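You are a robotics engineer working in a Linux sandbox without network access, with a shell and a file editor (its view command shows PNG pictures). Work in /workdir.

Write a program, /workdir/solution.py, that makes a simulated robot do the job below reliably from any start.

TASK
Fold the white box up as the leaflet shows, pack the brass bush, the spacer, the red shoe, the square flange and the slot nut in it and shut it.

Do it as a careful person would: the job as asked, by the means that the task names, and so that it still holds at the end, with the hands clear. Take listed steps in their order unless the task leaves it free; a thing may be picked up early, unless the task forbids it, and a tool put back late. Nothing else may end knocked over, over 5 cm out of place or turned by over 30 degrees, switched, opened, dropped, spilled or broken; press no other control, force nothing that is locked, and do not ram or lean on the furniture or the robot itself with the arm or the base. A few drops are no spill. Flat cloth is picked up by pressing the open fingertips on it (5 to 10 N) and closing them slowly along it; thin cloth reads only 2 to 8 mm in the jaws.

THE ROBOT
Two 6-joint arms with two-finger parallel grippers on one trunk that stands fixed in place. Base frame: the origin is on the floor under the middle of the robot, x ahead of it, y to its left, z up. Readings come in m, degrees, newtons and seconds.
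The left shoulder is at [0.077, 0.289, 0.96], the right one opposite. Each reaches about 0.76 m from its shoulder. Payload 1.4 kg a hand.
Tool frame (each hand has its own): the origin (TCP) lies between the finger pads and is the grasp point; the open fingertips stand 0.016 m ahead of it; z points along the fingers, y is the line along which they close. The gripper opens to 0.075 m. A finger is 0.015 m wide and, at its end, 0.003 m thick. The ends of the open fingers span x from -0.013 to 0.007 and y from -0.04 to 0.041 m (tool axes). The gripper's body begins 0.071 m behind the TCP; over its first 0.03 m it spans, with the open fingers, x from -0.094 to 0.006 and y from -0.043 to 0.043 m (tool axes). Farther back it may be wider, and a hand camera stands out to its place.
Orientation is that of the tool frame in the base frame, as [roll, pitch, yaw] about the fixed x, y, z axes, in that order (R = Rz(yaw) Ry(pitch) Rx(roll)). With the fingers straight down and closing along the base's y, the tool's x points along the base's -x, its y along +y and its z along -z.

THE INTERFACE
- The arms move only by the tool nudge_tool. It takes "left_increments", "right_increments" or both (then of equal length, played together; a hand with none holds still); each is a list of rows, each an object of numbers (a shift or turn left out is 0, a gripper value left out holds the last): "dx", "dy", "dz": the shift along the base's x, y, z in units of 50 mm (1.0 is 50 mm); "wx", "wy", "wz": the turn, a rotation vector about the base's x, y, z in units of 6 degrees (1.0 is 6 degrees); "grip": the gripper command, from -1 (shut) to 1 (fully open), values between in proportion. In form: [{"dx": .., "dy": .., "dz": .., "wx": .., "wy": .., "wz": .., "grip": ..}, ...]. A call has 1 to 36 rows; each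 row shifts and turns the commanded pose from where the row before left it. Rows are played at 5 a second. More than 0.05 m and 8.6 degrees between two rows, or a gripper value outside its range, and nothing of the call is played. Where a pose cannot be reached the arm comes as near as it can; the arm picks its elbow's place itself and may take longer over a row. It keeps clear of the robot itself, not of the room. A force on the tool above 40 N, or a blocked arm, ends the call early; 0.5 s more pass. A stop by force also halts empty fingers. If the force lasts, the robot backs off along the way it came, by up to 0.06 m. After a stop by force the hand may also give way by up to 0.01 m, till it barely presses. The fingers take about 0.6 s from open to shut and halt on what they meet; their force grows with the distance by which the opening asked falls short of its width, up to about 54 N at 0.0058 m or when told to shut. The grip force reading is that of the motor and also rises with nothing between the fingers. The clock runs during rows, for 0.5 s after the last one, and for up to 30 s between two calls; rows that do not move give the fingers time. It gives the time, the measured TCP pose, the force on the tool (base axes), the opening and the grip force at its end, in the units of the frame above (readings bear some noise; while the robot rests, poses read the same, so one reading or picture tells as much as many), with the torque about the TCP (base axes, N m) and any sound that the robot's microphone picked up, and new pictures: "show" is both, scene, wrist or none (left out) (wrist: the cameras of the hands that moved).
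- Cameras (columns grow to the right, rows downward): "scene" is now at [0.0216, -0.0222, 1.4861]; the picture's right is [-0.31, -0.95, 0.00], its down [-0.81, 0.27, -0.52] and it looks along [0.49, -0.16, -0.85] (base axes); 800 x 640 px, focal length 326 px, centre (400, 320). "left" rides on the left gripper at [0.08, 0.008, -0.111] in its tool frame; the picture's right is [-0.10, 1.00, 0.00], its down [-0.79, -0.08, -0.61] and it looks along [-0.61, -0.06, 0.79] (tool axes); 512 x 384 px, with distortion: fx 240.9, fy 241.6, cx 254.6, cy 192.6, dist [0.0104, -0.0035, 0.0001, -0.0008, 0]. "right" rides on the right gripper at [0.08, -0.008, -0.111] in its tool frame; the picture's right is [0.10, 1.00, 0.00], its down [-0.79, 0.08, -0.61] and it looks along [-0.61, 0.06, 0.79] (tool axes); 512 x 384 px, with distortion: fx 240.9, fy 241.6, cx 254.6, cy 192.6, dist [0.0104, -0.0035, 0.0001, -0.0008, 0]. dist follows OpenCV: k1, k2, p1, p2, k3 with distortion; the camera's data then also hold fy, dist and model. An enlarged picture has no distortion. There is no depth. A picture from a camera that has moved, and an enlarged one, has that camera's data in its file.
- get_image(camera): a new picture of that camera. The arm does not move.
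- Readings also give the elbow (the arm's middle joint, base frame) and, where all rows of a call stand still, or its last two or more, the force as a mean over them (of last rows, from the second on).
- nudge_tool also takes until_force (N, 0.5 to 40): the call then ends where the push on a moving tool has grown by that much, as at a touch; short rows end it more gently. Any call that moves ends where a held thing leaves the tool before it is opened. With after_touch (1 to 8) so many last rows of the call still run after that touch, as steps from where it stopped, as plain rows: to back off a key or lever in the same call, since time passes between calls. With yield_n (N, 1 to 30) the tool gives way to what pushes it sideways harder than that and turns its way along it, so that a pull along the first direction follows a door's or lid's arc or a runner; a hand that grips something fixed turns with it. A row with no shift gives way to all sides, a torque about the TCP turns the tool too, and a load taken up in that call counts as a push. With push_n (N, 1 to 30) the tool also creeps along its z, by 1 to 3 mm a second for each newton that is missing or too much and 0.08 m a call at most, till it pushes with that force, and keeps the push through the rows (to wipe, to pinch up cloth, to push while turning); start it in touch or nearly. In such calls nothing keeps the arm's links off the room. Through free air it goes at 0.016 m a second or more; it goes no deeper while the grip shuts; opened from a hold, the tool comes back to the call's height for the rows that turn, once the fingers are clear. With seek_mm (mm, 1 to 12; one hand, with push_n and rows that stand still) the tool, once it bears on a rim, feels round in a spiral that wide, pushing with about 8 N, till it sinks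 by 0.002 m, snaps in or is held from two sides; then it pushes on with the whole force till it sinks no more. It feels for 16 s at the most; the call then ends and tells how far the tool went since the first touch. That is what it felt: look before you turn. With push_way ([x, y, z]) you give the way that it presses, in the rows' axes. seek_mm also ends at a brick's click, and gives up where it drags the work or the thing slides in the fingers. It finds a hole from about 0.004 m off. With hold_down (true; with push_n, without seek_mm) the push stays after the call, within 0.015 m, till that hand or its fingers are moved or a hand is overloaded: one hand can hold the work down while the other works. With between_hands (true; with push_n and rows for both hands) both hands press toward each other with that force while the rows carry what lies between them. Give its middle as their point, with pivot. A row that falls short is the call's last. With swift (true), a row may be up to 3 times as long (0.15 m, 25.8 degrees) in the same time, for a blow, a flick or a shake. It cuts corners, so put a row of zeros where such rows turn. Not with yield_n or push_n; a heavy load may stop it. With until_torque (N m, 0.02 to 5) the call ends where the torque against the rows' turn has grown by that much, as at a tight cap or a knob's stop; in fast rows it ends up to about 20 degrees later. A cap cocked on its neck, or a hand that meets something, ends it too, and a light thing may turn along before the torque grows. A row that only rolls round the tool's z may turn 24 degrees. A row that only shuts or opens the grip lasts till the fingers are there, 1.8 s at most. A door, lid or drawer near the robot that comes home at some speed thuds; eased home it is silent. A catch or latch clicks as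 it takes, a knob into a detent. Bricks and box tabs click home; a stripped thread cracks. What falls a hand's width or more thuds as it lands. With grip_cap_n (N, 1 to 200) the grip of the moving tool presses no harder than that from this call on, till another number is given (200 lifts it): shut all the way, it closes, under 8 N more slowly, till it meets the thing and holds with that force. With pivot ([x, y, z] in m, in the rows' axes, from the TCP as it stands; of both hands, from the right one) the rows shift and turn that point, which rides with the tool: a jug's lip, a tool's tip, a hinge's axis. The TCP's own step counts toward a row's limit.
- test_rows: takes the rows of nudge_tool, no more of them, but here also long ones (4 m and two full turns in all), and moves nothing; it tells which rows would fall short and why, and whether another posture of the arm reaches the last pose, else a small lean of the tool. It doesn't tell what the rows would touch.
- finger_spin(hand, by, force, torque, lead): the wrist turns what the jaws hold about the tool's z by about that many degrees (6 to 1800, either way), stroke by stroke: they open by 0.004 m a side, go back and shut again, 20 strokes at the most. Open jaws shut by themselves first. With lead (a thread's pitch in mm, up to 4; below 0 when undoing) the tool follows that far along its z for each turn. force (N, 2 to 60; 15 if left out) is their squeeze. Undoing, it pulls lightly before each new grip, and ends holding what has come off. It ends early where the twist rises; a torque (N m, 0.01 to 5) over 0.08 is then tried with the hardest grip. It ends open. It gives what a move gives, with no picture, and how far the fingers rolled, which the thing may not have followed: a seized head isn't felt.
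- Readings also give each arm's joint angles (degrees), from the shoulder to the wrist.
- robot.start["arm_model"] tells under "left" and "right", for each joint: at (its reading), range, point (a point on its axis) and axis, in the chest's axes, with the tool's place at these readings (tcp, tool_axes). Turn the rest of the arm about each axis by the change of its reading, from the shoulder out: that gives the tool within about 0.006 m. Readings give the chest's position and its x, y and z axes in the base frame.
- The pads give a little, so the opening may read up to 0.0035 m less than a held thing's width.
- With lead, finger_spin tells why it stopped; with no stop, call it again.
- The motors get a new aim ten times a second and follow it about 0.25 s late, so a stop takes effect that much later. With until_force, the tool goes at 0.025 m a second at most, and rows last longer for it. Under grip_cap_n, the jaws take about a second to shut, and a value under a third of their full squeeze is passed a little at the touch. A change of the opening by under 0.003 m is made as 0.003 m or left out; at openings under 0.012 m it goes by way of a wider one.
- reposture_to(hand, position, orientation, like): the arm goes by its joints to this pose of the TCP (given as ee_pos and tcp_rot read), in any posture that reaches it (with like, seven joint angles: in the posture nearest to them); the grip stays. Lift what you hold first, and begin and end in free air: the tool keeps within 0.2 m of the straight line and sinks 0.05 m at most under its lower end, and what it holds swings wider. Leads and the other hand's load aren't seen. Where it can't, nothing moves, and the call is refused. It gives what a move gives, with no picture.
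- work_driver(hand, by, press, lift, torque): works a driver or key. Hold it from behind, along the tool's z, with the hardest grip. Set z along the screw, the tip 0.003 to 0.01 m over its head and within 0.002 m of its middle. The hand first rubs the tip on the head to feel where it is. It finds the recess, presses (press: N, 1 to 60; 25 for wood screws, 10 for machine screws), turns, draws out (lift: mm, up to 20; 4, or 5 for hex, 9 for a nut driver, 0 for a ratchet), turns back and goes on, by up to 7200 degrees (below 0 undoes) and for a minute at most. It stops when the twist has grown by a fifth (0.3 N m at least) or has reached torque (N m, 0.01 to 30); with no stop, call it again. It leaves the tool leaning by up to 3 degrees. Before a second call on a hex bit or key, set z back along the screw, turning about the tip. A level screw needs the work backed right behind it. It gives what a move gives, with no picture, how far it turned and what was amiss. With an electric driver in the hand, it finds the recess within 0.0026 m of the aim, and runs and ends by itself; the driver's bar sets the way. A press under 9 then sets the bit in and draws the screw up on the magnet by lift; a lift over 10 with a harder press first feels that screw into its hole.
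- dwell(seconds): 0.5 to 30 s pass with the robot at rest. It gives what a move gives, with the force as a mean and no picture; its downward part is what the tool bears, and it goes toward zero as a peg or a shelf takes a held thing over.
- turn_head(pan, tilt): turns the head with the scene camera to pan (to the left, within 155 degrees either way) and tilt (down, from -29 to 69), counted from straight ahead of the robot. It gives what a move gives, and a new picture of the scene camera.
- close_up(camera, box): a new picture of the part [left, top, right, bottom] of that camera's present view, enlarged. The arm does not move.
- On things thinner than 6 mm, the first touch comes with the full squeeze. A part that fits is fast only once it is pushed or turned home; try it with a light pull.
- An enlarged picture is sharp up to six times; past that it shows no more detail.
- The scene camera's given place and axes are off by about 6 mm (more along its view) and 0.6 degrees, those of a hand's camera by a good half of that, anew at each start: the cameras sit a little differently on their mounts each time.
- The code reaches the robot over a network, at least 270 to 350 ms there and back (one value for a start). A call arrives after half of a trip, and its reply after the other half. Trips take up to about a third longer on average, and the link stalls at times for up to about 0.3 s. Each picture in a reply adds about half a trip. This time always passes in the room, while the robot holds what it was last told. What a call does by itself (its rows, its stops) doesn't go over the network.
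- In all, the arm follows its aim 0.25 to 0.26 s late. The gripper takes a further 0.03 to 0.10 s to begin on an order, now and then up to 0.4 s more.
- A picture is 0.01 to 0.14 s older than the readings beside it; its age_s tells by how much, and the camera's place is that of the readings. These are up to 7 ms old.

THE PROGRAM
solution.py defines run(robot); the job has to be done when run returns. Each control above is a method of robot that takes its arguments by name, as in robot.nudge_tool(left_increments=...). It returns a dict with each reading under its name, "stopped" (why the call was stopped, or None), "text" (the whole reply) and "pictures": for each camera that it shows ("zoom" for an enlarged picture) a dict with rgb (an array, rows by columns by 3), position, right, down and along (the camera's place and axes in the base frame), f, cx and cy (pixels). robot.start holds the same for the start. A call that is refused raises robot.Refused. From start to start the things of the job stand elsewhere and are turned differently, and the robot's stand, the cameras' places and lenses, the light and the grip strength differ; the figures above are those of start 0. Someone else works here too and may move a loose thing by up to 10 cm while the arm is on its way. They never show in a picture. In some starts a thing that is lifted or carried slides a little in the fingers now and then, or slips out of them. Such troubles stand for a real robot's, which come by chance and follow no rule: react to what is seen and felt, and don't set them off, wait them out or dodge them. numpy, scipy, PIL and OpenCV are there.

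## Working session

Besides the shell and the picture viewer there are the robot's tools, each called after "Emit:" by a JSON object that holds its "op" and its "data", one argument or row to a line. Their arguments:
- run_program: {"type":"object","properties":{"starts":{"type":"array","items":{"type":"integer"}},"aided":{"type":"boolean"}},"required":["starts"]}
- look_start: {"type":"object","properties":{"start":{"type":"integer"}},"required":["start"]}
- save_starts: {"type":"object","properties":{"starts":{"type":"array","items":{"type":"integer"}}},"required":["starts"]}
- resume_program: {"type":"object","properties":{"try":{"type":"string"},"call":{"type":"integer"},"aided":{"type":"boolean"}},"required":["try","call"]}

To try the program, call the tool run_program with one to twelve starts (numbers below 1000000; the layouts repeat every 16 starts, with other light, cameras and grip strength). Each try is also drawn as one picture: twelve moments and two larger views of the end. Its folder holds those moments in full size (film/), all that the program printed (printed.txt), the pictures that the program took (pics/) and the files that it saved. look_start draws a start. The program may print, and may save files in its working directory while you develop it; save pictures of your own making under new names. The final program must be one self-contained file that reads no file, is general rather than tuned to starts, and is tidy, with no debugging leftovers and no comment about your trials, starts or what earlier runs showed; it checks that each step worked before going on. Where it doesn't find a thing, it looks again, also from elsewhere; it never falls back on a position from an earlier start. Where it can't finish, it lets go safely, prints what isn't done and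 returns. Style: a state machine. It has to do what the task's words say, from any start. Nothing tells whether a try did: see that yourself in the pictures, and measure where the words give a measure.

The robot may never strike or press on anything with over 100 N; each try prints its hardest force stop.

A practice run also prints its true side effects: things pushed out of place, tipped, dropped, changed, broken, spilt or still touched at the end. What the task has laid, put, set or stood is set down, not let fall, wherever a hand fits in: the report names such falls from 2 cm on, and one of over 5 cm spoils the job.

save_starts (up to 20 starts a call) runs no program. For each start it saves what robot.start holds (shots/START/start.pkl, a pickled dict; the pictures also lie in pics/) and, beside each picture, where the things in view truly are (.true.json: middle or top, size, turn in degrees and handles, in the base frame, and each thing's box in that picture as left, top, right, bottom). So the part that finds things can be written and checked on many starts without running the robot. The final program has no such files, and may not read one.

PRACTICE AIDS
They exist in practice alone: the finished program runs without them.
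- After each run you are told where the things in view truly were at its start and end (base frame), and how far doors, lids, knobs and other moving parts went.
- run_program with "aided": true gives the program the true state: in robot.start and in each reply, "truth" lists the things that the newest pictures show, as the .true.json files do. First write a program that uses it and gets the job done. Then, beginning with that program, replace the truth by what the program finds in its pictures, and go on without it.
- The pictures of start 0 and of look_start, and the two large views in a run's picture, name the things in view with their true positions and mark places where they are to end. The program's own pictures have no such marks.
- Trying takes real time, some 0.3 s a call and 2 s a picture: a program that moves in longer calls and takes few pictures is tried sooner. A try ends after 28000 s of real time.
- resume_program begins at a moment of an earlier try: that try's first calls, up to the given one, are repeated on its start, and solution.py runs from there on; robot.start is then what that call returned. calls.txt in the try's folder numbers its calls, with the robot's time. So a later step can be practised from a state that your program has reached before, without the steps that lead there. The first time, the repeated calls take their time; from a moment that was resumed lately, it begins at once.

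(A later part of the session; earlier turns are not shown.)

```bash
cd /workdir; cat dev/src/c_vision.py dev/src/d_cell.py
```

```text
# ------------------------------------------------------------------------------------------ vision

def project(camera, points):
    ray = (points - camera["position"]) @ np.c_[camera["right"], camera["down"], camera["along"]]
    depth = np.maximum(ray[..., 2], 1e-3)
    x, y = ray[..., 0] / depth, ray[..., 1] / depth
    if "dist" in camera:
        k1, k2, p1, p2 = camera["dist"][:4]
        r = np.minimum(x * x + y * y, 4)
        grow = 1 + k1 * r + k2 * r * r
        x, y = x * grow + 2 * p1 * x * y + p2 * (r + 2 * x * x), y * grow + p1 * (r + 2 * y * y) + 2 * p2 * x * y
    return np.stack([camera["cx"] - 0.5 + camera["f"] * x, camera["cy"] - 0.5 + camera.get("fy", camera["f"]) * y], -1)


def corrected(camera, correction, about):
    """The camera turned about a point by the first three numbers and shifted by the last three."""
    R = exp_rot(correction[:3])
    return dict(camera, position=R @ (camera["position"] - about) + about + correction[3:],
                **{axis: R @ camera[axis] for axis in ("right", "down", "along")})


def sample(image, uv):
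    return map_coordinates(image, [uv[..., 1], uv[..., 0]], order=1, mode="nearest")


def paint_hull(mask, camera, points):
    ahead = (points - camera["position"]) @ camera["along"] > 0.01
    if ahead.sum() > 2:
        hull = cv2.convexHull(np.clip(project(camera, points[ahead]), -2e4, 2e4).astype("i4"))
        cv2.fillConvexPoly(mask, hull, 1)


class View:
    """A picture with its camera's best known pose and a mask of what the robot itself hides."""

    def __init__(self, camera, hulls):
        self.camera = camera
        self.white = np.log(gaussian_filter(camera["rgb"][..., 2].astype("f4"), 0.7) + 12)
        hidden = np.zeros(self.white.shape, "u1")
        for hull in hulls:
            paint_hull(hidden, camera, hull)
        self.hidden = cv2.dilate(hidden, np.ones((15, 15), "u1"))
        self.hidden[:4] = self.hidden[-4:] = self.hidden[:, :4] = self.hidden[:, -4:] = 1

    def shows(self, uv):
        return sample(self.hidden, uv) == 0

    def rim(self, box, chosen, outward=0.0):
        """Places of rim points on the faces that are turned to the camera, in the box frame."""
        R, t = (part[RIM_PANEL[chosen]] for part in box.frames())
        points = np.einsum("nij,nj->ni", R, RIM_POINT[chosen] + outward * RIM_NORMAL[chosen]) + t
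        facing = np.sign(((box.local(self.camera["position"]) - points) * R[:, :, 2]).sum(1))
        return points + R[:, :, 2] * facing[:, None] * CARD / 2

    def outline(self, box):
        """The rim points at which white card should be seen to end."""
        eye, every = box.local(self.camera["position"]), np.arange(len(RIM_PANEL))
        points, beyond = self.rim(box, every), self.rim(box, every, 4.0)
        sight = eye - points
        distance = np.linalg.norm(sight, axis=1)
        in_view = (1 - box.covers(eye, points)) * distance < 4
        normal = box.frames()[0][RIM_PANEL, :, 2]
        broad = np.abs((sight * normal).sum(1)) > 0.12 * distance
        cut_shows = RIM_CUT & ((sight * (beyond - points)).sum(1) > 1.4 * distance)
        return every[in_view & broad & (cut_shows | np.isinf(box.covers(eye, beyond)))]

    def contrast(self, box, chosen, width, camera=None):
        """How much whiter the picture is inside than outside at each rim point; nan where it is hidden."""
        inner, outer = (project(camera or self.camera, box.place(self.rim(box, chosen, outward)))
                        for outward in (-width, width))
        step = np.clip(sample(self.white, inner) - sample(self.white, outer), -0.3, 0.3) / 0.3
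        return np.where(self.shows(inner) & self.shows(outer), step, np.nan)

    def edges(self, box, camera, reach):
        """The rim points that have an edge within reach (pixels), with that edge's place and normal."""
        chosen = self.outline(box)
        points, beyond = self.rim(box, chosen), self.rim(box, chosen, 1.0)
        along = np.cross(box.frames()[0][RIM_PANEL[chosen], :, 2], beyond - points)
        uv, uv_along, uv_beyond = (project(camera, box.place(p)) for p in (points, points + along, beyond))
        normal = (uv_along - uv)[:, ::-1] * (1, -1)
        normal *= np.sign(((uv_beyond - uv) * normal).sum(1, keepdims=True)) / (
            np.linalg.norm(normal, axis=1, keepdims=True) + 1e-9)
        offsets = np.arange(-reach - 1, reach + 1.01, 0.5)
        profile = sample(self.white, uv[:, None] + offsets[None, :, None] * normal[:, None])
        drop, offsets = profile[:, :-4] - profile[:, 4:], offsets[2:-2]
        peaks = (drop >= np.roll(drop, 1, 1)) & (drop >= np.roll(drop, -1, 1))
        best = np.argmax(np.minimum(drop, 0.35) * np.exp(-0.5 * (offsets / reach) ** 2) * peaks, 1)
        best = best.clip(1, len(offsets) - 2)
        before, peak, after = (drop[np.arange(len(best)), best + k] for k in (-1, 0, 1))
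        offset = offsets[best] + 0.25 * np.clip((before - after) / np.minimum(before - 2 * peak + after, -1e-6), -2, 2)
        found = self.shows(uv) & (peak > 0.08)
        return chosen[found], (uv + offset[:, None] * normal)[found], normal[found], self.shows(uv).sum()

    def fit(self, model, spread, coarse):
        """Fits numbers of known spread so that model(numbers) = (box, camera) matches the picture's edges.

        Returns the numbers, their information matrix and the share of the outline that matched.
        """
        numbers, width = np.zeros(len(spread)), spread / 2
        chosen, random = self.outline(model(numbers)[0])[::2], np.random.default_rng(0)
        for band in (12, 9, 6, 4) if coarse else ():
            tries = numbers + random.normal(size=(120, len(spread))) * width * (np.arange(120) > 0)[:, None]
            scores = [np.nansum(self.contrast(box, chosen, band, camera)) for box, camera in map(model, tries)]
            best = tries[np.argsort(scores)[-12:]]
            numbers, width = best.mean(0), best.std(0) * 1.1
        for reach in (10, 8, 6, 4, 3, 2):
            chosen, target, normal, expected = self.edges(*model(numbers), reach)
            if len(chosen) < 30:
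                return numbers, np.diag(spread ** -2), 0.0

            def misses(scaled):
                box, camera = model(scaled * spread)
                uv = project(camera, box.place(self.rim(box, chosen)))
                return np.r_[((uv - target) * normal).sum(1), scaled]

            result = least_squares(misses, numbers / spread, loss="cauchy", f_scale=reach / 4, max_nfev=8)
            numbers = result.x * spread
        jacobian = result.jac / spread
        return numbers, jacobian.T @ jacobian, (np.abs(result.fun[:len(chosen)]) < 1.2).sum() / expected


# ------------------------------------------------------------------------------------------ motion

class Cell:
    """The robot: moves along ways and pictures with corrected cameras."""

    def __init__(self, robot):
        self.robot = robot
        self.left, self.right = Arm("left", robot.start), Arm("right", robot.start)
        self.arms = self.left, self.right
        self.scene = robot.start["pictures"]["scene"]
        self.scene_error = np.zeros(6)
        self.clicks = 0

    def other(self, arm):
        return self.right if arm is self.left else self.left

    def call(self, control, **arguments):
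        try:
            reply = getattr(self.robot, control)(**arguments)
        except self.robot.Refused as refusal:
            raise Setback(f"{control} was refused: {refusal}") from None
        self.clicks += str(reply.get("heard")).count("click")
        if "left_ee_pos" in reply:
            for arm in self.arms:
                arm.update(reply)
        return reply

    def plan(self, arm, ways, step, swing):
        """Commands that go through the ways on straight lines, by at most step (mm) and swing (degrees) each."""
        commands, start, q = [], arm.aim, arm.q
        for goal in ways:
            shift, spin, load = goal.p - start.p, log_rot(goal.R @ start.R.T), goal.load - start.load
            count = int(0.98 + max(0.5, 1000 * np.linalg.norm(shift) / step, np.degrees(np.linalg.norm(spin)) / swing,
                                   np.linalg.norm(load[:3]) / 5))
            for share in np.arange(1, count + 1) / count:
                way = Way(start.p + share * shift, exp_rot(share * spin) @ start.R, None, start.load + share * load)
                order, q, room = arm.order(way, q)
                if room < 0:
                    raise Setback(f"the {arm.name} arm cannot reach far enough")
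                commands.append(Way(*order, goal.gap))
            start = goal
        return commands

    def play(self, arm, commands, carrying=False, **options):
        """Sends commands as rows. Card that springs out of the jaws ends a call; the rest is then sent anew."""
        while commands:
            rows, owners, (p, R) = [], [], arm.command
            for number, command in enumerate(commands[:30]):
                delta = np.r_[(command.p - p) / 0.05, np.degrees(log_rot(command.R @ R.T)) / 6]
                parts = int(1.02 + max(np.linalg.norm(delta[:3]), np.linalg.norm(delta[3:]) / 1.4))
                if len(rows) + parts > 36:
                    break
                row = dict(zip(("dx", "dy", "dz", "wx", "wy", "wz"), map(float, delta / parts)))
                if command.gap is not None:
                    row["grip"] = float(np.clip(2 * command.gap / OPEN - 1, -1, 1))
                rows, owners, (p, R) = rows + [row] * parts, owners + [number] * parts, command[:2]
            holder = self.other(arm)
            resting = holder.read
            reply = self.call("nudge_tool", **{arm.name + "_increments": rows}, **options)
            trouble = reply["stopped"] or next((f"{key}: {reply[key]}" for key in reply if "reach" in key), None)
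            if not trouble:
                arm.command, commands = (p, R), commands[owners[-1] + 1:]
                continue
            pressing, holder.command = holder.command, resting
            arm.yield_command()
            arm.adrift = holder.adrift = True
            self.play(holder, [Way(*pressing)] * 2)
            row = re.search(r"row (\d+).*left the tool", trouble)
            if carrying or not row:
                raise Setback(f"a move was stopped ({trouble})")
            commands = commands[owners[int(row[1]) - 1]:]

    def anchor(self, arm):
        """A stop leaves the commanded pose known only roughly; this sets it anew, in free air."""
        p, R = arm.command
        self.call("reposture_to", hand=arm.name, position=p.tolist(), like=np.insert(arm.q, 2, 0).tolist(),
                  orientation=Rotation.from_matrix(R).as_euler("xyz", degrees=True).tolist())
        arm.adrift = False

    def move(self, arm, ways, step=30, swing=7, rest=0, **options):
        commands = self.plan(arm, ways, step, swing)
        self.play(arm, commands + commands[-1:] * rest, **options)
        arm.aim = ways[-1]._replace(gap=None)

    def travel(self, arm, goal, **options):
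        """Swings the joints evenly to a way in free air, without dipping under the line between the ends."""
        def lowest(way):
            return way.p[2] + (np.vstack(hand_hulls(OPEN)) @ way.R[2]).min() / 1000

        _, end, room = arm.order(goal)
        if room < 0:
            raise Setback(f"the {arm.name} arm cannot reach far enough")
        begin, ways = arm.order(arm.aim, arm.q)[1], []
        count = int(np.abs(end - begin).max() / 12) + 1
        for share in np.arange(1, count) / count:
            q = begin + share * (end - begin)
            (p, R), error = arm.chain(q)[:2], arm.error(q)
            way = Way(p + error[3:], exp_rot(error[:3]) @ R, goal.gap)
            dip = (1 - share) * lowest(arm.aim) + share * lowest(goal) - lowest(way)
            raised = way._replace(p=way.p + Z * max(dip, 0))
            ways.append(raised if arm.order(raised, q)[2] > 0 else way)
        self.move(arm, [*ways, goal], step=40, **options)
        if arm.adrift:
            self.anchor(arm)

    def rise(self, arm, height):
        """Takes the load off, then lifts the hand by some millimetres."""
        eased = [arm.aim._replace(load=np.zeros(6))] * 2 if arm.aim.load.any() else []
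        self.move(arm, [*eased, arm.above(arm.aim, height)])

    def park(self, arm):
        """Swings the arm out to its side, where it hides nothing from the scene camera."""
        self.travel(arm, Way(*arm.chain(vec(-45, 0, 95, 72, 90, 0))[:2]))

    def hulls(self):
        """Convex pieces of both arms in the base frame."""
        cube, pieces = corners(*[(-0.045, 0.045)] * 3), []
        for arm in self.arms:
            hand, joints = arm.pose(), arm.chain(arm.q)[2]
            pieces += [hand.p + hull @ hand.R.T / 1000 for hull in hand_hulls(arm.gap)]
            pieces += [np.vstack([a + cube, b + cube]) for a, b in zip(joints[1:-1], joints[2:])]
        return pieces

    def hand_view(self, arm):
        camera = self.call("get_image", camera=arm.name)["pictures"][arm.name]
        own, hulls = 9 * self.arms.index(arm), self.hulls()
        return View(corrected(camera, arm.basis(arm.q) @ arm.errors, arm.read[0]),
                    hulls[own:own + 3] + hulls[9 - own:18 - own])

    def scene_view(self, middle=None, radius=0.0):
        """A new picture of the scene camera, or of its part round a point."""
        if middle is None:
            camera = self.call("get_image", camera="scene")["pictures"]["scene"]
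        else:
            half = self.scene["f"] * radius / np.linalg.norm(middle - self.scene["position"])
            u, v = project(self.scene, middle)
            window = [float(edge) for edge in (u - half, v - 0.8 * half, u + half, v + 0.8 * half)]
            camera = self.call("close_up", camera="scene", box=window)["pictures"]["zoom"]
        return View(corrected(camera, self.scene_error, self.scene["position"]), self.hulls())

    def face(self, point):
        """Turns the head to a point."""
        ray = point - self.scene["position"]
        pan, down = np.degrees([np.arctan2(ray[1], ray[0]), np.arctan2(-ray[2], np.hypot(*ray[:2]))])
        self.scene = self.call("turn_head", pan=float(pan), tilt=float(min(down, 69)))["pictures"]["scene"]
```

```bash
cd /workdir; cat dev/src/e_job.py
```

```text
# --------------------------------------------------------------------------------------------- job

class Job(Cell):
    def __init__(self, robot):
        super().__init__(robot)
        self.box = None

    def ground(self, point):
        """How low a finger can go at a point of the box frame."""
        return 0.0 if self.box.place(point)[0] > self.edge - 0.015 else -4.0

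    # ---- postures

    def posture(self, arm, options, needs):
        """The first of the options for which the arm reaches all ways that needs(option) gives."""
        margins = []
        for option in options:
            margins.append(arm.margin(needs(option)))
            if margins[-1] > 12:
                return option
        if max(margins) < 0:
            raise Setback(f"the {arm.name} arm cannot reach the box")
        return options[int(np.argmax(margins))]

    def inward(self, arm, lean):
        """Jaws across the box, fingers leaning from the arm's own end of the box toward its middle."""
        own = Y if arm is self.left else -Y
        return tilt(-own, lean) @ hanging(own)

    def hold(self, arm, x, y, leans=(43, 50, 35)):
        """Pins the floor to the table with the shut fingers."""
        def way(R, height, push=0):
            return self.box.way(vec(x, y, height), R, fingertip(R), -push * Z, 0)

        options = [tilt(X, ahead) @ self.inward(arm, lean) for lean in leans for ahead in (0, 12)]
        R = self.posture(arm, options, lambda R: [way(R, 0), way(R, 90)])
        self.travel(arm, way(R, 90))
        self.move(arm, [way(R, 15), way(R, 8), way(R, CARD - 1, 3), way(R, CARD - 1, 3), way(R, CARD - 1, 18)],
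                  grip_cap_n=10)

    def calibrate(self, arm, spots):
        """Learns the arm's errors from hand camera pictures of the blank."""
        for point, R in spots:
            way = self.box.way(point, R, fingertip(R), gap=OPEN)
            if arm.margin([way]) < 3:
                continue
            self.travel(arm, way, rest=2)
            self.check_hand(arm)

    def check_hand(self, arm):
        view, hand, known = self.hand_view(arm), arm.pose().p, len(arm.views)
        spread = np.repeat([0.08, 0.02], 3) / min(1 + known, 5)
        correction, information, match = view.fit(
            lambda numbers: (self.box, corrected(view.camera, numbers, hand)), spread, known < 4)
        if match > 0.6:
            doubt = 4 * np.linalg.inv(information) + np.diag(np.repeat([0.002, 0.0007], 3) ** 2)
            arm.learn(arm.basis(arm.q) @ arm.errors + correction, np.linalg.cholesky(np.linalg.inv(doubt)).T)
        return correction, match

    def slide(self, goal):
        """Drags the blank toward a goal with the open fingertips; it turns with them only while it slides."""
        arm, start, push = self.right, self.box, 12
        shift = np.r_[(goal.origin - start.origin)[:2], goal.yaw - start.yaw]
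        spot, detour = vec(0, -20, CARD - 1), np.clip(0.0028 * abs(shift[2]) - np.linalg.norm(shift[:2]) / 2, 0, 0.05)
        path = [start.changed(share * shift - detour * (1 - abs(2 * share - 1)) * Y) for share in np.linspace(0, 1, 13)]

        def way(box, R, height=0, force=np.zeros(3)):
            return box.way(spot + height * Z, R, fingertip(R), force @ box.R, OPEN)

        options = [turn(Z, yaw) @ tilt(X, 12) @ hanging(-X) for yaw in (0, 25, -25)]
        R = self.posture(arm, options, lambda R: [way(box, R, height) for box in path[::6] for height in (0, 70)])
        self.travel(arm, way(start, R, 70))
        self.move(arm, [way(start, R, 12), way(start, R, 0, -3 * Z), way(start, R, 0, -push * Z)]
                  + [way(box, R, 0, push * (0.8 * unit(box.origin - before.origin) - Z))
                     for before, box in zip(path, path[1:])], step=12, rest=1)
        self.move(arm, [way(goal, R, 0, -push * Z)])
        self.rise(arm, 70)
        self.park(arm)

    # ---- flaps

    def prise(self, arm, flap, R, angle, squeeze):
        """Bends a flap that lies low a little farther and returns the angle that it keeps.

        One finger stands on the card behind the crease, the other is drawn against the flap's edge, and
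        the hand rocks on the standing finger.
        """
        hinge, out, length, _ = flap
        span = OPEN - 9
        outer, behind = np.sign(R[:, 1] @ out), span - length * cos(angle)

        def way(rock, gap, push=0, height=CARD - 0.5, jaws=None):
            rocked = tilt(out, rock) @ R
            foot = hinge * (1, 1, 0) - behind * out + height * Z
            return self.box.way(foot, rocked, fingertip(rocked, -outer * gap / 2), -push * Z, jaws)

        rock = next((rock for rock in (28, 24, 20, 17) if arm.margin([way(rock, span)]) > 3), 14)
        self.move(arm, [way(-2, OPEN, height=30, jaws=OPEN), way(-2, OPEN, height=14), way(-2, OPEN, height=7),
                        way(-2, OPEN, 4), way(-2, OPEN, 4), way(-2, OPEN, 25)])
        self.move(arm, [way(-2, span, 25, jaws=0)], rest=3, grip_cap_n=18)
        held = arm.gap
        if not span - 10 < held < OPEN - 2:
            raise Setback("the finger missed the flap's edge")
        self.move(arm, [way(6, held, 25)], swing=4)
        self.move(arm, [way(rock, held - 4, 25)], swing=4, grip_cap_n=squeeze)
        slipped = arm.gap < behind + 4
        self.move(arm, [way(rock, OPEN, 15, jaws=OPEN)] * 2 + [way(rock, OPEN), way(rock, OPEN, height=14)], grip_cap_n=200)
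        if slipped:
            raise Setback("the flap's edge slipped off the finger")
        slope = rock - 2 + np.degrees(length * sin(angle) / span)
        return max(angle, set_after(slope + np.degrees(np.arcsin(behind * sin(slope) / length))))

    def arc(self, flap, R, angle, under=0, push=True, extra=0):
        """The way at which the outer finger holds a flap at this angle: first by its edge, then by its back."""
        hinge, out, length, crease = flap
        along, behind = cos(angle) * out + sin(angle) * Z, sin(angle) * out - cos(angle) * Z
        if angle < 90:
            point = hinge + length * along + CARD / 2 * behind
            point[2] = np.clip(point[2] - under, self.ground(point), length - 10)
            force = -np.interp(angle, (45, 80), (6, 4.5)) * out
        else:
            radius = min((length - 11) / sin(min(angle, 150)), length - 11)
            point = hinge + radius * along + CARD / 2 * behind
            force = -(crease_moment(angle, crease) / radius + 1 + extra) * behind
        return self.box.way(point, R, fingertip(R, np.sign(R[:, 1] @ out) * OPEN / 2), force * push, OPEN)

    def crease(self, arm, name, flap, peak, options, extra=0, squeeze=18):
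        """Bends a flap that lies flat to the peak angle and lets it spring back."""
        hinge, out, length, _ = flap

        def needs(R):
            middle = hinge + length / 2 * out
            return [self.box.way(middle + height * Z, tilt(out, rock) @ R, fingertip(R))
                    for rock, height in ((-10, 20), (15, 10))]

        R, angle = self.posture(arm, options, needs), self.box.angles.get(name, 0)
        self.travel(arm, arm.above(self.box.way(hinge + (length - 29) * out, R, fingertip(R), gap=OPEN), 85))
        for _ in range(3):
            if angle < 20:
                angle = self.prise(arm, flap, R, angle, squeeze)
        R = tilt(out, -8) @ R
        tip, start = fingertip(R, np.sign(R[:, 1] @ out) * OPEN / 2), hinge * (1, 1, 0) + (length + 6) * out
        self.move(arm, [self.box.way(start + height * Z, R, tip, gap=OPEN) for height in (30, 30, 8, 3, 3)])
        under = length * sin(angle) - 5
        self.move(arm, [self.arc(flap, R, step, under) for step in np.r_[angle - 10, np.arange(angle - 10, peak, 12)]],
                  step=15, rest=1)
        self.move(arm, [self.arc(flap, R, peak, extra=extra)], rest=2)
        self.move(arm, [self.arc(flap._replace(length=length + 4), R, step, 13, False)
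                        for step in np.linspace(peak - 10, set_after(peak) - 15, 5)])
        self.rise(arm, 55)
        self.box.angles[name] = set_after(peak)

    def curl(self, arm, flap, R, angle, peak, squeeze=9):
        """Bends a flap farther with one hand, by one stroke.

        One finger stands on the card behind the crease and the other is drawn against the flap. The hand
        rocks on the standing finger, which lifts the flap by its edge. A flap that is steep enough slides
        on the finger, and the closing jaws take it over.
        """
        hinge, out, length, crease = flap
        outer, behind = np.sign(R[:, 1] @ out), min(OPEN - 9 - length * cos(angle), length + 10)

        def way(rock, gap, push=20, height=CARD - 0.5, jaws=None):
            rocked = tilt(out, rock) @ R
            foot = hinge * (1, 1, 0) - behind * out + height * Z
            return self.box.way(foot, rocked, fingertip(rocked, -outer * gap / 2), -push * Z, jaws)

        most = min(40, 22 + 3 * angle, np.degrees(np.arcsin(min((length - 14) / behind, 1))))
        most = next((rock for rock in np.arange(most, 14, -3) if arm.margin([way(rock, 60), way(rock, 30)]) > 2), 14)
        rock = max((rock for rock in np.arange(0, most) if length * sin(angle - rock) - behind * sin(rock) > 12),
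                   default=0) if angle > 55 else -2
        self.move(arm, [way(rock, OPEN, 0, 45, OPEN), way(rock, OPEN, 0, 14), way(rock, OPEN, 0, 7), way(rock, OPEN, 3),
                        way(rock, OPEN, 3), way(rock, OPEN)])
        gap = OPEN
        if angle <= 55:
            self.move(arm, [way(rock, OPEN - 9, jaws=OPEN - 25)], rest=2, grip_cap_n=squeeze)
            gap = arm.gap
            if not OPEN - 30 < gap < OPEN - 2:
                raise Setback("the finger missed the flap's edge")
        least, closing = max(behind - length + 12, 16), 0
        for _ in range(14):
            rock, before = min(rock + 7, most), gap
            steep = sin(angle) + behind * sin(rock) / length > 0.75
            self.move(arm, [way(rock, gap - np.clip(closing, 3, 8), jaws=max(gap - (11 if steep else 6), least - 3))] * 2,
                      grip_cap_n=squeeze)
            gap, closing = arm.gap, before - arm.gap
            if rock == most and (closing < 4 or gap < least or not steep):
                break
        if behind > length + 4:
            radius = length - 12
            point = hinge + radius * (cos(peak) * out + sin(peak) * Z) + CARD / 2 * Z
            pressing = self.box.way(point, R, fingertip(R, outer * gap / 2), -14 * Z)
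            self.move(arm, [pressing], rest=2, swing=5, grip_cap_n=200)
            self.move(arm, [way(rock, gap, 10)], swing=5)
        self.move(arm, [way(rock, opening, 10, jaws=opening) for opening in np.arange(OPEN, gap, -12)[::-1]]
                  + [way(rock, OPEN, 0), way(rock, OPEN, 0, 50)], grip_cap_n=200)

    def fold_ear(self, arm, side, end, peak):
        """Takes an ear round with one finger, then pinches it against its side to set the crease."""
        name, lean = f"{side} {end} ear", self.box.angles[side]
        outward, hinge, flat = PANELS[side].out, PANELS[name].hinge, PANELS[name].out
        root = hinge + 17 * (cos(lean) * outward + sin(lean) * Z)
        inward = cos(lean) * Z - sin(lean) * outward

        def way(R, angle, gap, clear=0, height=0):
            along, behind = cos(angle) * flat + sin(angle) * inward, sin(angle) * flat - cos(angle) * inward
            point = root + 37 * along + (clear + 3 + 4 * sin(angle)) * behind
            point[2] = root[2] + height
            return self.box.way(point, R, fingertip(R, -np.sign(R[:, 1] @ outward) * gap / 2), gap=gap)

        def pinch(R, gap):
            return self.box.way(root - 34 * flat - max(gap - 6, 0) / 2 * outward, R, fingertip(R), gap=gap)

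        def upright(R, height):
            point = vec(0, 0, height) + 85 * outward + 45 * flat
            return self.box.way(point, R, fingertip(R, np.sign(R[:, 1] @ outward) * 35), gap=70)

        first = self.box.angles[name]
        options = [tilt(-outward, ahead) @ self.inward(arm, lean) for ahead in (6, 0, -6) for lean in (40, 30, 50)]
        R = self.posture(arm, options, lambda R: [way(R, first, 0, 18, 65), way(R, first, 0, 18), pinch(R, 0), way(R, 90, 70, 10, 65)])
        self.travel(arm, way(R, first, 0, 18, 65), grip_cap_n=200)
        self.move(arm, [way(R, first, 0, 18)] * 2 + [way(R, angle, 0) for angle in np.linspace(first, 60, 7)]
                  + [way(R, 70, gap) for gap in (18, 36, 54, 70, 70)] + [way(R, angle, 70) for angle in (85, 100, 115, 130, 140)], step=15)
        gap = CARD + 40 * np.tan(np.radians(180 - peak)) if peak < 170 else 0
        self.move(arm, [pinch(R, gap)], rest=4)
        self.move(arm, [way(R, angle, 70) for angle in (150, 135, 120, 100, 75)], grip_cap_n=200)
        self.rise(arm, 55)
        start = upright(R, 36)
        aside = start.p + self.box.R @ outward * 0.025
        self.move(arm, [start._replace(p=aside + 0.035 * Z), start._replace(p=aside), start, start, start._replace(p=aside)])
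        self.rise(arm, 45)
        self.box.angles[name] = set_after(peak)

    # ---- states

    def survey(self):
        for arm in self.arms:
            self.park(arm)
        self.face(vec(0.45, -0.1, 0.74))
        self.locate()
        self.calibrate(self.right, [(vec(x, y, 110), turn(Z, yaw) @ tilt(X, lean) @ hanging(-X))
                                    for x, y, yaw, lean in ((-60, -120, 0, 0), (-60, -60, 50, 15), (-90, -40, -30, 15))])
        self.park(self.right)
        return self.drag

    def drag(self):
        for _ in range(3):
            if np.linalg.norm(self.goal.origin - self.box.origin) < 0.012 and abs(self.goal.yaw - self.box.yaw) < 4:
                break
            self.slide(self.goal)
            self.locate()
        return self.measure

    def measure(self):
        self.calibrate(self.right, [(vec(x, y, z), R) for x, y, z, R in (
            (0, -230, 90, self.inward(self.right, 0)), (-90, -200, 80, tilt(-X, 10) @ self.inward(self.right, 5)),
            (-90, -60, 110, self.inward(self.right, 20)), (90, -60, 110, tilt(X, 12) @ self.inward(self.right, 25)),
            (0, -270, 90, tilt(-Y, -15) @ tilt(X, 15) @ hanging(-X)))])
        self.park(self.right)
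        self.calibrate(self.left, [(vec(x, y, z), R) for x, y, z, R in (
            (-40, 140, 110, tilt(-Y, 10) @ tilt(X, 15) @ hanging(-X)), (-90, 130, 100, self.inward(self.left, 10)),
            (0, 100, 110, self.inward(self.left, 25)), (90, 110, 110, tilt(X, 20) @ self.inward(self.left, 25)),
            (0, 80, 100, tilt(-Y, 35) @ tilt(X, 15) @ hanging(-X)), (-60, 40, 100, turn(Z, 40) @ self.inward(self.left, 25)),
            (0, 150, 80, tilt(X, 25) @ hanging(-X)))])
        return self.fold_sides

    def fold_sides(self):
        self.hold(self.left, 0, 68)
        for side in ("far", "near"):
            options = [self.inward(self.right, lean) for lean in (20, 30, 38, 45)]
            hinge = PANELS[side].hinge - 45 * Y
            self.crease(self.right, side, Flap(hinge, PANELS[side].out, 49.2, 157), 160, options, 20)
            self.box.angles.update({f"{side} {end} ear": -38 for end in ("front", "back")})
        self.rise(self.left, 80)
        return self.fold_front_ears

    def fold_front_ears(self):
        self.locate()
        self.hold(self.right, 0, -60)
        for side in ("far", "near"):
            self.fold_ear(self.left, side, "front", 152)
        return self.crease_inner

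    def crease_inner(self):
        self.locate()
        options = [tilt(X, lean) @ hanging(-X) for lean in (15, 22, 30, 38)]
        self.crease(self.left, "top", Flap(PANELS["top"].hinge, Y, 53, 167), 150, options, squeeze=11)
        self.box.angles.update(inner=0)
        return self.raise_front

    def raise_front(self):
        self.locate()
        arm = self.left

        def way(option, front, gap, clear=0, pull=0):
            base, share = option
            lean = self.box.angles["top"] + self.box.angles["inner"] - 90 + share * front
            R = tilt(Y, lean) @ base
            foot = PANELS["front"].hinge + 49.2 * (cos(front) * Y + sin(front) * Z)
            return self.box.way(foot + (28 + clear) * (cos(lean) * Z - sin(lean) * Y), R, fingertip(R),
                                pull * (cos(front) * Z - sin(front) * Y), gap)

        options = [(tilt(X, lean) @ hanging(-X), share) for share in (0.8, 0.6, 0.4) for lean in (18, 26, 34)]
        option = self.posture(arm, options, lambda option: [way(option, 0, 40, 60), way(option, 0, 40), way(option, 48, 40)])
        self.travel(arm, way(option, 0, 40, 60))
        self.move(arm, [way(option, 0, 40), way(option, 0, 0)], rest=4, grip_cap_n=20)
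        self.move(arm, [way(option, front, None, pull=2) for front in (10, 20, 30, 40, 48)], rest=2)
        self.move(arm, [way(option, 35, None), way(option, 22, None)] + [way(option, 22, 40)] * 3 + [way(option, 22, 40, 45)], grip_cap_n=200)
        self.rise(arm, 25)
        return self.roll_front

    def roll_front(self):
        self.locate()
        arm = self.left

        def way(base, slant, gap, height, y=82, push=4, down=0, jaws=None):
            R = tilt(-Y, slant) @ base
            return self.box.way(vec(0, y, height), R, fingertip(R, np.sign(R[:, 1] @ Y) * gap / 2),
                                -push * Y - down * Z, gap if jaws is None else jaws)

        options = [tilt(X, lean) @ hanging(-X) for lean in (10, 18, 26, 34)]
        base = self.posture(arm, options, lambda R: [way(R, 45, OPEN, 3, 130), way(R, 45, OPEN, 44), way(R, 0, 10, 5),
                                                     way(R, 0, 30, 80)])
        self.travel(arm, way(base, 45, OPEN, 75, 150, 0))
        self.move(arm, [way(base, 45, OPEN, height, y, push) for y, height, push in (
            (145, 12, 0), (142, 3, 0), (128, 3, 0), (114, 4, 3), (107, 14, 4), (101, 25, 4), (92, 34, 5), (81, 38, 4))],
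            step=15, rest=2)
        self.move(arm, [way(base, 45, gap, 38) for gap in (66, 58, 50, 42)])
        self.move(arm, [way(base, slant, gap, height, down=down) for slant, gap, height, down in (
            (35, 38, 35, 0), (20, 34, 31, 2), (10, 32, 26, 5), (0, 30, 18, 10))], swing=5)
        self.move(arm, [way(base, 0, gap, 14, 83, 1, 14) for gap in (26, 26, 26, 22, 22)])
        self.clicks = 0
        self.move(arm, [way(base, 0, 10, 10, 83, 1, 3, jaws=0)], rest=4, grip_cap_n=200)
        self.move(arm, [way(base, 0, 24, 10, 90, 0, 0)], rest=3)
        self.move(arm, [way(base, 0, 10, 3, 83, 0, 0, jaws=0)], rest=3, grip_cap_n=10)
        self.move(arm, [way(base, 0, 10, 2, 83, 0, 20, jaws=0)])
        self.box.angles.update(front=90, top=83, inner=97, far=89, near=89, **{"far front ear": 90, "near front ear": 90})
        self.rise(self.right, 90)
        return self.fold_back_ears

    def fold_back_ears(self):
        for side in ("far", "near"):
            self.fold_ear(self.right, side, "back", 156)
        self.move(self.left, [self.left.aim._replace(gap=30, load=np.zeros(6))], rest=2, grip_cap_n=200)
        self.rise(self.left, 80)
        return self.fold_wings

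    def stance(self, arm, flap, options):
        """Takes the hand over a flap, in the posture that lets it rock."""
        def way(R, rock, height):
            return self.box.way(flap.hinge + height * Z, tilt(flap.out, rock) @ R, fingertip(R), gap=OPEN)

        R = self.posture(arm, options, lambda R: [way(R, -2, 0), way(R, 30, 15)])
        self.travel(arm, arm.above(way(R, 0, 0), 75))
        return R

    def fold_wings(self):
        if self.left.aim.load.any():
            self.rise(self.left, 90)
            self.park(self.left)
        self.locate()
        name = next((name for name in ("far wing", "near wing", "tuck") if self.box.angles.get(name, 0) < 94), None)
        if name is None:
            return self.raise_lid
        hinge, out = PANELS[name].hinge, PANELS[name].out
        if name == "tuck":
            flap, options = Flap(hinge, out, 39, 153), [tilt(X, lean) @ hanging(-X) for lean in (10, 18, 26)]
        else:
            flap, options = Flap(hinge - 5 * Y, out, 40.1, 140), [self.inward(self.right, lean) for lean in (0, 10, -10)]
        R = self.stance(self.right, flap, options)
        self.locate(self.right)
        self.curl(self.right, flap, R, self.box.angles[name], 174, 18 if self.box.angles[name] < 3 else 8)
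        self.locate(self.right)
        return self.fold_wings

    def clamp(self, side):
        """Holds the box by pinching a side wall near its front end with the left hand."""
        arm, out = self.left, PANELS[side].out

        def way(R, height, gap, push=0):
            return self.box.way(86 * out + vec(0, 42, height), R, fingertip(R), -push * Z, gap)

        options = [tilt(X, ahead) @ self.inward(arm, lean) for ahead in (0, 6) for lean in (43, 50)]
        R = self.posture(arm, options, lambda R: [way(R, 32, 30), way(R, 100, 30)])
        self.travel(arm, way(R, 100, 30))
        self.move(arm, [way(R, 32, 30)] * 2 + [way(R, 32, 0)], rest=3, grip_cap_n=30)
        self.move(arm, [way(R, 32, 0, 8)])

    def raise_lid(self):
        self.locate()
        self.clamp("near")
        arm, hinge = self.right, PANELS["back"].hinge

        def way(R, angle, gap, height=0):
            along, up = sin(angle) * Z - cos(angle) * Y, cos(angle) * Z + sin(angle) * Y
            return self.box.way(hinge + 78 * X + 130 * along + 22 * up + height * Z, R, vec(0, 0, 8), gap=gap)

        options = [tilt(X, ahead) @ self.inward(arm, lean) for ahead in (5, 10) for lean in (10, 0, 20)]
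        R = self.posture(arm, options, lambda R: [way(R, 0, 30), way(R, 0, 30, 70), way(R, 65, 30), way(R, 65, 30, 50)])
        self.travel(arm, way(R, 0, 30, 70))
        self.move(arm, [way(R, 0, 30)] * 2 + [way(R, 0, 0)], rest=5, grip_cap_n=8)
        self.move(arm, [way(R, angle, None) for angle in range(5, 70, 6)], step=15, rest=1)
        self.move(arm, [way(R, angle, None) for angle in range(60, 30, -6)] + [way(R, 32, 30)] * 3, step=15, grip_cap_n=200)
        self.rise(arm, 90)
        self.locate()
        return self.shut

    def shut(self):
        arm, rest = self.right, self.box.angles["back"]

        def way(R, back, lid, away=0, reach=125, push=0):
            along, behind = turn(-X, back + lid) @ -Y, turn(-X, back + lid) @ -Z
            root = PANELS["back"].hinge + 49.4 * (sin(back) * Z - cos(back) * Y)
            if back + lid < 90:
                point = root + 153 * along - 28 * Z - (3 + away) * Y
            else:
                point = root + reach * along + (3 + away) * behind
            return self.box.way(point, R, vec(-6, 0, 16), -push * behind, 0)

        options = [tilt(X, ahead) @ self.inward(arm, lean) for lean in (43, 50) for ahead in (10, 0, 20)]
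        R = self.posture(arm, options, lambda R: [way(R, rest, 0, 25), way(R, 90, 0), way(R, 90, 90)])
        self.travel(arm, arm.above(way(R, rest, 0, 25), 70))
        self.move(arm, [way(R, rest, 0, 25)] + [way(R, back, 0) for back in np.arange(rest, 90, 7)], step=15)
        self.move(arm, [way(R, 88, lid, push=1) for lid in range(5, 36, 6)], step=15, rest=1)
        self.move(self.left, [self.left.aim._replace(gap=30, load=np.zeros(6))], rest=2, grip_cap_n=200)
        self.rise(self.left, 50)
        self.park(self.left)
        self.move(arm, [way(R, 86, lid, push=1) for lid in range(41, 95, 6)], step=15, rest=1)
        self.move(arm, [way(R, 90, 90, push=8)], rest=2)
        self.rise(arm, 60)
        self.park(arm)
        self.locate()
        return None


def run(robot):
    job = Job(robot)
    state = job.survey
    while state:
        state = state()
```

```bash
cd /workdir; cat dev/harness.py dev/show.sh dev/fake.py dev/build.py dev/sheet.py; ls start0/pics; ls runs | tail -30
```

```text
"""Development harness: checkpoints, truth log, optional truth in place of vision."""
import sys,pickle,os,traceback,time
sys.path.insert(0,'/workdir/dev')
exec(open('/workdir/dev/build.py').read())
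import job
from job import *
np.set_printoptions(precision=1,suppress=True,linewidth=200)
TRUE={'front wall':'front','wall top':'top','inner wall':'inner','back wall':'back','lid':'lid','left side':'far','right side':'near','left front ear':'far front ear','right front ear':'near front ear','left back ear':'far back ear','right back ear':'near back ear','left lid wing':'far wing','right lid wing':'near wing','lid flap':'tuck'}
SHORT={'far front ear':'fF','near front ear':'nF','far back ear':'fB','near back ear':'nB','far wing':'fW','near wing':'nW'}
class Tap:
    def __init__(s,robot,n=0): s.r=robot; s.n=n; s.start=robot.start; s.Refused=robot.Refused; s.T={}; s.last=robot.start; s.shots=[]; s.sounds=''; s.note(robot.start)
    def note(s,r):
        s.now={x['name'].replace('white box ',''):x for x in r.get('truth') or []}; s.T.update(s.now)
    def __getattr__(s,k):
        def f(**a):
            r=getattr(s.r,k)(**a); s.n+=1; s.note(r); s.sounds+=str(r.get('heard') or '')+(' STOP:'+r['stopped'][11:70] if r.get('stopped') else '')
            if 'left_ee_pos' in r: s.last=r
            return r
        return f
LOG=None
def log(*a): print(*a,file=LOG,flush=True)
class Dev(Job):
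    truthful=True
    def angles(s,fresh=True):
        T=s.robot.now if fresh else s.robot.T
        return {TRUE.get(n,n):t['now'] for n,t in T.items() if 'now' in t}
    def true_box(s):
        T=s.robot.T; b=T['white box']; yaw=wrap(b['yaw']-180); now=s.robot.now
        P=[(PANELS[TRUE[n]].hinge[:2]*([1,1]),np.array(now[n]['pivot'][:2])) for n in('front wall','back wall','left side','right side') if n in now]
        if len(P)>1:
            a=np.array([p for p,_ in P]); c=np.array([p for _,p in P])*1000; a0=a-a.mean(0); c0=c-c.mean(0)
            y=np.degrees(np.arctan2((a0[:,0]*c0[:,1]-a0[:,1]*c0[:,0]).sum(),(a0*c0).sum())); yaw=yaw+np.clip(y-yaw,-.5,.5)*.7
        return Box(*b['centre'][:2],yaw,.74,s.angles(False))
    def brief(s):
        T=s.robot.now; o=''
        if 'white box' in T and s.box: b=T['white box']; d=s.box.local(np.array(b['centre'])).round().astype(int); y=wrap(b['yaw']-180-s.box.yaw); o=(f"box{d} {y:.0f}" if abs(d).max()>1 or abs(y)>1 else '')+(f" tilt{b['tilt']}" if b['tilt'] else '')
        A=s.angles(); old=s.__dict__.setdefault('seen',{})
        o+=' '+' '.join(f'{SHORT.get(n,n)}={v:.0f}' for n,v in A.items() if abs(v-old.get(n,0))>.7)
        old.update({n:v for n,v in A.items() if abs(v-old.get(n,0))>.7})
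        return o
    def play(s,arm,commands,**k):
        f=sys._getframe(1)
        if f.f_code.co_name=='move': f=f.f_back
        name=f.f_code.co_name; n=s.fine.get(name,999)
        def show():
            p=arm.pose(); J=arm.chain(arm.q)[3]; fl=J@(arm.FLEX*arm.torques()); p=Way(p.p-fl[:3],exp_rot(-fl[3:])@p.R); b=s.box or Box(0,0,0,.74); snd=s.robot.sounds; s.robot.sounds=''
            tips=sorted([b.local(p.p+p.R@fingertip(p.R,y*arm.gap/2)/1000).round().astype(int) for y in((-1,1) if arm.gap>8 else (0,))],key=lambda t:t[2])
            log(s.robot.n,f'{name}:{f.f_lineno}',arm.name[0],*tips,f'g{arm.gap:.1f}','F',(arm.effort()@b.R).round().astype(int),s.brief(),snd,f'APART {s.apart():.0f}'*int(s.apart()<20))
            if s.film and s.box and name in s.film: s.peek()
            if name in s.probe: s.err(arm)
        for i in range(0,len(commands),n):
            try: super().play(arm,commands[i:i+n],**k)
            finally:
                if not(name in('travel','rise') and s.quiet): show()
    def anchor(s,arm):
        lag=lambda:np.r_[1000*(arm.read[0]-arm.command[0]),np.degrees(log_rot(arm.read[1]@arm.command[1].T))]
        a=lag(); t=s.robot.last['time_s']; super().anchor(arm); log(s.robot.n,'anchor',arm.name,a,lag(),round(s.robot.last['time_s']-t,1))
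    def apart(s):
        H=s.hulls(); axes=np.vstack([np.eye(3),s.left.pose().R.T,s.right.pose().R.T]).T
        return 1000*min(np.maximum((a@axes).min(0)-(b@axes).max(0),(b@axes).min(0)-(a@axes).max(0)).max() for a in H[:5] for b in H[9:14])
    def err(s,arm):
        v=s.hand_view(arm); h=arm.pose(); b=s.true_box()
        x,i,m=v.fit(lambda n:(b,corrected(v.camera,n,h.p+h.R@[0,0,.016])),np.repeat([.03,.008],3),False)
        log('   err',np.degrees(x[:3]),x[3:]*1000@b.R,round(m,2),'sd',1000*np.sqrt(np.diag(np.linalg.inv(i)))[3:])
    def peek(s,r=.17):
        s.scene_view(s.box.place(vec(*s.focus)),r)
    def keep(s,kind,v):
        s.robot.shots.append(dict(n=s.robot.n,kind=kind,cam=v.camera,hidden=v.hidden,T=dict(s.robot.T),now=list(s.robot.now),box=s.box and (s.box.origin,s.box.yaw,dict(s.box.angles))))
    def locate(s,arm=None):
        if not s.truthful:
            r=super().locate(arm); log(s.robot.n,'locate',s.box.origin*1000,round(s.box.yaw,1),s.brief()); return r
        v=s.hand_view(arm) if arm else s.scene_view(s.box.place(vec(0,-50,0)) if s.box else vec(.45,-.25,.74),.3 if s.box else .45)
        s.keep(arm.name if arm else 'scene',v); b=s.true_box()
        b.angles={**(s.box.angles if s.box else {}),**s.angles()}
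        s.box=b; log(s.robot.n,'locate',b.origin*1000,round(b.yaw,1),s.brief())
    def check_hand(s,arm):
        x,m=super().check_hand(arm); log(s.robot.n,'hand',arm.name[0],np.degrees(x[:3]),x[3:]*1000,round(m,2)); return x,m
def run(robot,resume=None,stop=None,film=(),focus=(0,30,20),truthful=True,quiet=True,goal=(.44,-.12,2),cls=None,edge=.35,fine={},probe=(),most=999,state=None):
    global LOG
    LOG=open('log.txt','w'); saves={}; cls=cls or Dev; count=0
    if resume:
        saves=pickle.load(open(f'/workdir/runs/{resume[0]}/saves.pkl','rb')); saves={k:v for k,v in saves.items() if k<=resume[1]}
        name,blob=saves[resume[1]]; j=cls.__new__(cls); j.__dict__.update(pickle.loads(blob)); T=j.robot; j.robot=Tap(robot,resume[1]); j.robot.T={**T,**j.robot.T}
    else:
        j=cls(Tap(robot)); name='survey'; j.goal=Box(*goal,.74); j.edge=edge
    name=state or name; j.__dict__.setdefault('clicks',0); [a.__dict__.setdefault('adrift',True) for a in j.arms]; j.fine=fine; j.probe=probe; j.film,j.focus,j.truthful,j.quiet=film,focus,truthful,quiet
    try:
        while name:
            saves[j.robot.n]=(name,pickle.dumps({**j.__dict__,'robot':j.robot.T})); log('==',name,j.robot.n,j.robot.last.get('time_s')); count+=1
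            if count>most: break
            if name==stop: break
            nxt=getattr(j,name)(); name=nxt and nxt.__name__
    except Setback as e: log('SETBACK',e); print('SETBACK',e)
    except Exception: log(traceback.format_exc()); print('EXCEPTION')
    finally:
        if j.box: j.peek(); log('end',j.angles())
        pickle.dump(saves,open('saves.pkl','wb')); pickle.dump(j.robot.shots,open('shots.pkl','wb'))
#!/bin/sh
# compact view of the newest run's log
d=$(ls -d /workdir/runs/${1:-}* | tail -1); grep -v " locate \| anchor " $d/log.txt | cut -c1-150 | sed 's/box\[0 0 [12]\] -\?0//; s/  */ /g; s/\[ /[/g'
"""Kinematic stand-in for the robot: checks reach offline."""
import sys; sys.path.insert(0,'/workdir/dev')
import harness; from harness import *
class Fake:
    class Refused(Exception): pass
    def __init__(s,n=12):
        s.start=pickle.load(open(f'/workdir/shots/{n}/start.pkl','rb')); s.r={k:v for k,v in s.start.items() if k!='pictures'}
        s.arm={h:Arm(h,s.start) for h in('left','right')}; s.cmd={h:a.read for h,a in s.arm.items()}; s.rows=0
    def nudge_tool(s,**k):
        for h,a in s.arm.items():
            for row in k.get(h+'_increments',[]):
                d=np.array([row.get(x,0) for x in('dx','dy','dz','wx','wy','wz')]); p,R=s.cmd[h]; s.rows+=1
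                assert np.linalg.norm(d[:3])<=1 and np.linalg.norm(d[3:])*6<=8.6
                s.cmd[h]=p,R=p+d[:3]*.05,exp_rot(np.radians(d[3:]*6))@R
                a.q,ok=a.solve(p,R,a.q)
                if not ok: log('   command out of reach',h,a.q)
                if 'grip' in row and not(row['grip']==-1 and k.get('grip_cap_n')==18): s.r[h+'_finger_gap']=(row['grip']+1)/2*.075
                elif 'grip' in row: s.r[h+'_finger_gap']-=.007
            p,R=s.cmd[h]; s.r.update({h+'_ee_pos':p,h+'_tcp_rot':Rotation.from_matrix(R).as_euler('xyz',degrees=True),h+'_joint angles':np.insert(a.q,2,0)})
        s.r['time_s']=s.rows/5
        return dict(s.r)
class Dry(Dev):
    def locate(s,*a,**k): s.box=s.goal.changed(**(s.box.angles if s.box else {}))
    def face(s,p): pass
    def peek(s): pass
    def check_hand(s,arm): log('view',arm.name)
    def posture(s,arm,options,needs):
        o=super().posture(arm,options,needs); log('   posture',sys._getframe(1).f_code.co_name,arm.name,[i for i,x in enumerate(options) if x is o],round(arm.margin(needs(o)))); return o
if __name__=='__main__':
    os.chdir('/workdir/tmp')
    for g in eval(sys.argv[1]):
        harness.run(Fake(),goal=g,cls=Dry); print(g); os.system("grep -E 'posture|SETBACK|reach|Error|line' log.txt | awk '{printf \"%s;\", $0}' | sed 's/   posture//g'; echo; grep -c view log.txt; grep == log.txt | tail -1")
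import glob
src=''.join(open(f).read() for f in sorted(glob.glob('/workdir/dev/src/*.py')))
open('/workdir/dev/job.py','w').write(src)
#!/usr/bin/env python3
"usage: sheet.py run cols scale filter [from:to:step]  -> tmp/l.png"
import sys,glob,cv2,numpy as np,os
run=sorted(glob.glob(f'/workdir/runs/{sys.argv[1]}*'))[-1]; cols=int(sys.argv[2]); W=int(sys.argv[3])
F=[f for f in sorted(glob.glob(run+'/pics/*.png')) if any(k in os.path.basename(f) for k in sys.argv[4].split(',')) and not os.path.basename(f).startswith('000')]
if len(sys.argv)>5:
    a=sys.argv[5]
    F=F[slice(*[int(x) if x else None for x in a.split(':')])] if ':' in a else [F[int(i)] for i in a.split(',')]
H=int(W*.8); I=[]
for f in F:
    im=cv2.resize(cv2.imread(f),(W,H),interpolation=cv2.INTER_AREA); im=(255*(im/255.)**0.8).astype('uint8')
    cv2.putText(im,os.path.basename(f)[:5],(3,14),0,.5,(0,255,255),1); I.append(im)
while len(I)%cols: I.append(I[0]*0)
cv2.imwrite('/workdir/tmp/l.png',np.vstack([np.hstack(I[i:i+cols]) for i in range(0,len(I),cols)]))
000_left.json
000_left.png
000_right.json
000_right.png
000_scene.json
000_scene.png
036_start12
037_start12
038_start12
039_start12
040_start12
041_start12
042_start12
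043_start12
044_start12
045_start12
046_start12
047_start12
048_start12
049_start12
050_start12
051_start12
052_start12
053_start12
054_start12
055_start12
056_start12
057_start12
058_start12
059_start12
060_start12
061_start12
062_start12
063_start12
064_start12
065_start12
```

View /workdir/start0/pics/000_scene.png

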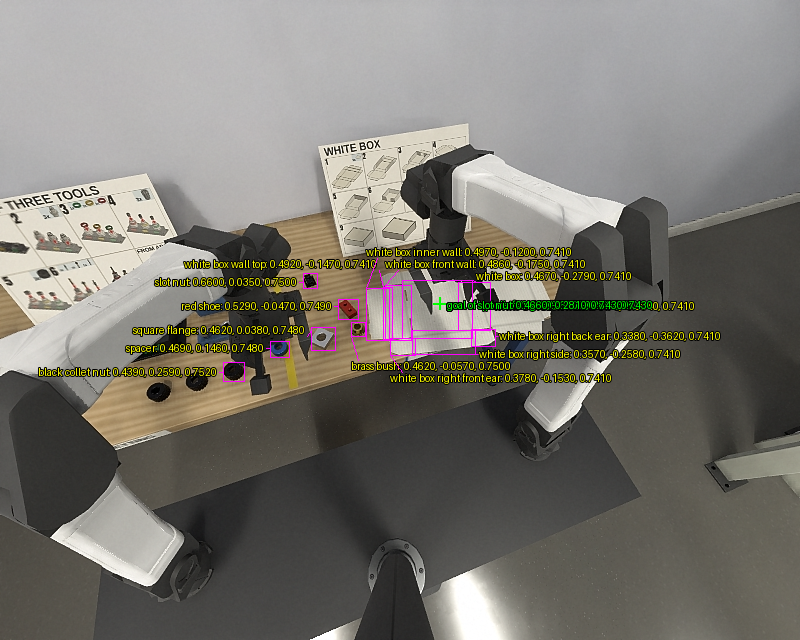

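```bash
cd /workdir; dev/show.sh 065 | tail -40; ls runs/065_start12 runs/065_start12/pics | head -60; cat solution.py
```

```text
== fold_wings 228 513.5
234 curl:778 r [-126 -217 -1] [-51 -217 0] g74.8 F [-3 0 -19] 
235 curl:782 r [-108 -219 -1] [-51 -219 0] g57.2 F [-3 1 -16] nW=50 
236 curl:790 r [-49 -218 2] [-96 -218 6] g47.2 F [-2 0 -18] nW=73 
237 curl:790 r [-50 -218 2] [-87 -218 10] g38.0 F [0 0 -18] nW=93 
238 curl:790 r [-52 -219 3] [-79 -219 13] g29.2 F [1 1 -17] nW=113 
239 curl:790 r [-54 -218 4] [-72 -218 14] g20.0 F [2 0 -18] nW=141 
241 play:526 l [-227 590 261] g0.0 F [0 0 0] box[1 1 2] 2 nW=123 fB=85 STOP:row 2 (right hand): the held thing left the tool; the comma 
242 curl:790 r [-59 -220 5] [-69 -220 12] g12.0 F [6 1 -15] box[0 2 9] 2 tilt6 nW=136 
243 curl:790 r [-59 -220 7] [-68 -220 16] g11.6 F [8 2 -16] box[1 2 2] 2 nW=138 
244 curl:801 r [-33 -219 39] [-93 -220 84] g75.2 F [1 1 7] box[2 2 2] 3 nW=80 
== fold_wings 245 547.2
250 curl:778 r [-30 -220 3] [-98 -220 33] g74.4 F [-3 -1 -23] 
251 curl:790 r [-32 -221 4] [-87 -221 35] g62.8 F [-2 1 -19] box[-1 0 2] 0 nW=93 
252 curl:790 r [-33 -221 5] [-77 -221 32] g51.6 F [-1 0 -21] box[-1 0 2] 0 nW=110 
253 curl:790 r [-34 -221 4] [-69 -221 26] g41.2 F [-1 0 -21] box[-1 0 2] 0 nW=126 
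254 curl:790 r [-34 -220 5] [-61 -221 21] g31.6 F [0 0 -21] box[-1 0 2] 0 nW=144 
255 curl:790 r [-34 -221 5] [-53 -221 17] g21.6 F [-1 0 -22] box[-1 0 2] 0 nW=159 
256 curl:799 r [-52 -220 5] [-30 -220 6] g22.0 F [0 0 -13] box[-1 0 2] 0 nW=172 
257 curl:800 r [-31 -220 4] [-50 -220 15] g22.0 F [-1 0 -12] box[-1 0 2] 0 nW=159 
258 curl:801 r [-33 -220 49] [-96 -220 88] g74.4 F [1 0 1] box[-1 0 2] 0 nW=98 
== fold_wings 259 570.3
== raise_lid 260 570.3
264 clamp:992 l [-87 42 32] g2.4 F [0 1 2] box[0 1 2] 0 
265 clamp:993 l [-85 40 33] g2.4 F [0 1 -8] 
267 raise_lid:1007 r [81 -214 18] g2.8 F [1 -1 -5] fW=96 top=86 
269 raise_lid:1008 r [81 -131 121] g2.8 F [-1 3 -1] box[2 3 8] 1 tilt4 fW=90 near=92 lid=7 fB=86 nB=88 
271 raise_lid:1009 r [63 -183 81] [93 -183 83] g30.4 F [1 -1 -3] box[-1 0 4] -1 tilt2 fW=94 lid=5 fB=85 nB=86 
== shut 274 600.2
SETBACK the right arm cannot reach the box
end {'near': 91.1, 'top': 85.5, 'inner': 93.7, 'front': 89.4, 'far wing': 93.6, 'near back ear': 85.8, 'far front ear': 89.6, 'tuck': 99.1, 'lid': 5.1
runs/065_start12:
calls.txt
film
film.png
log.txt
pics
printed.txt
saves.pkl
shots.pkl
solution.py

runs/065_start12/pics:
283_zoom.json
283_zoom.png
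285_right.json
285_right.png
297_right.json
297_right.png
298_zoom.json
298_zoom.png
302_right.json
302_right.png
312_right.json
312_right.png
313_zoom.json
313_zoom.png
314_zoom.json
314_zoom.png
322_zoom.json
322_zoom.png
324_zoom.json
324_zoom.png
326_zoom.json
326_zoom.png
328_zoom.json
328_zoom.png
329_zoom.json
329_zoom.png
import sys; sys.path.insert(0,'/workdir/dev')
import harness
def run(robot): harness.run(robot,resume=('060_start12',228),state='fold_wings',focus=(0,-40,70),most=8,fine={'shut':3},film=('raise_lid','shut'))
```

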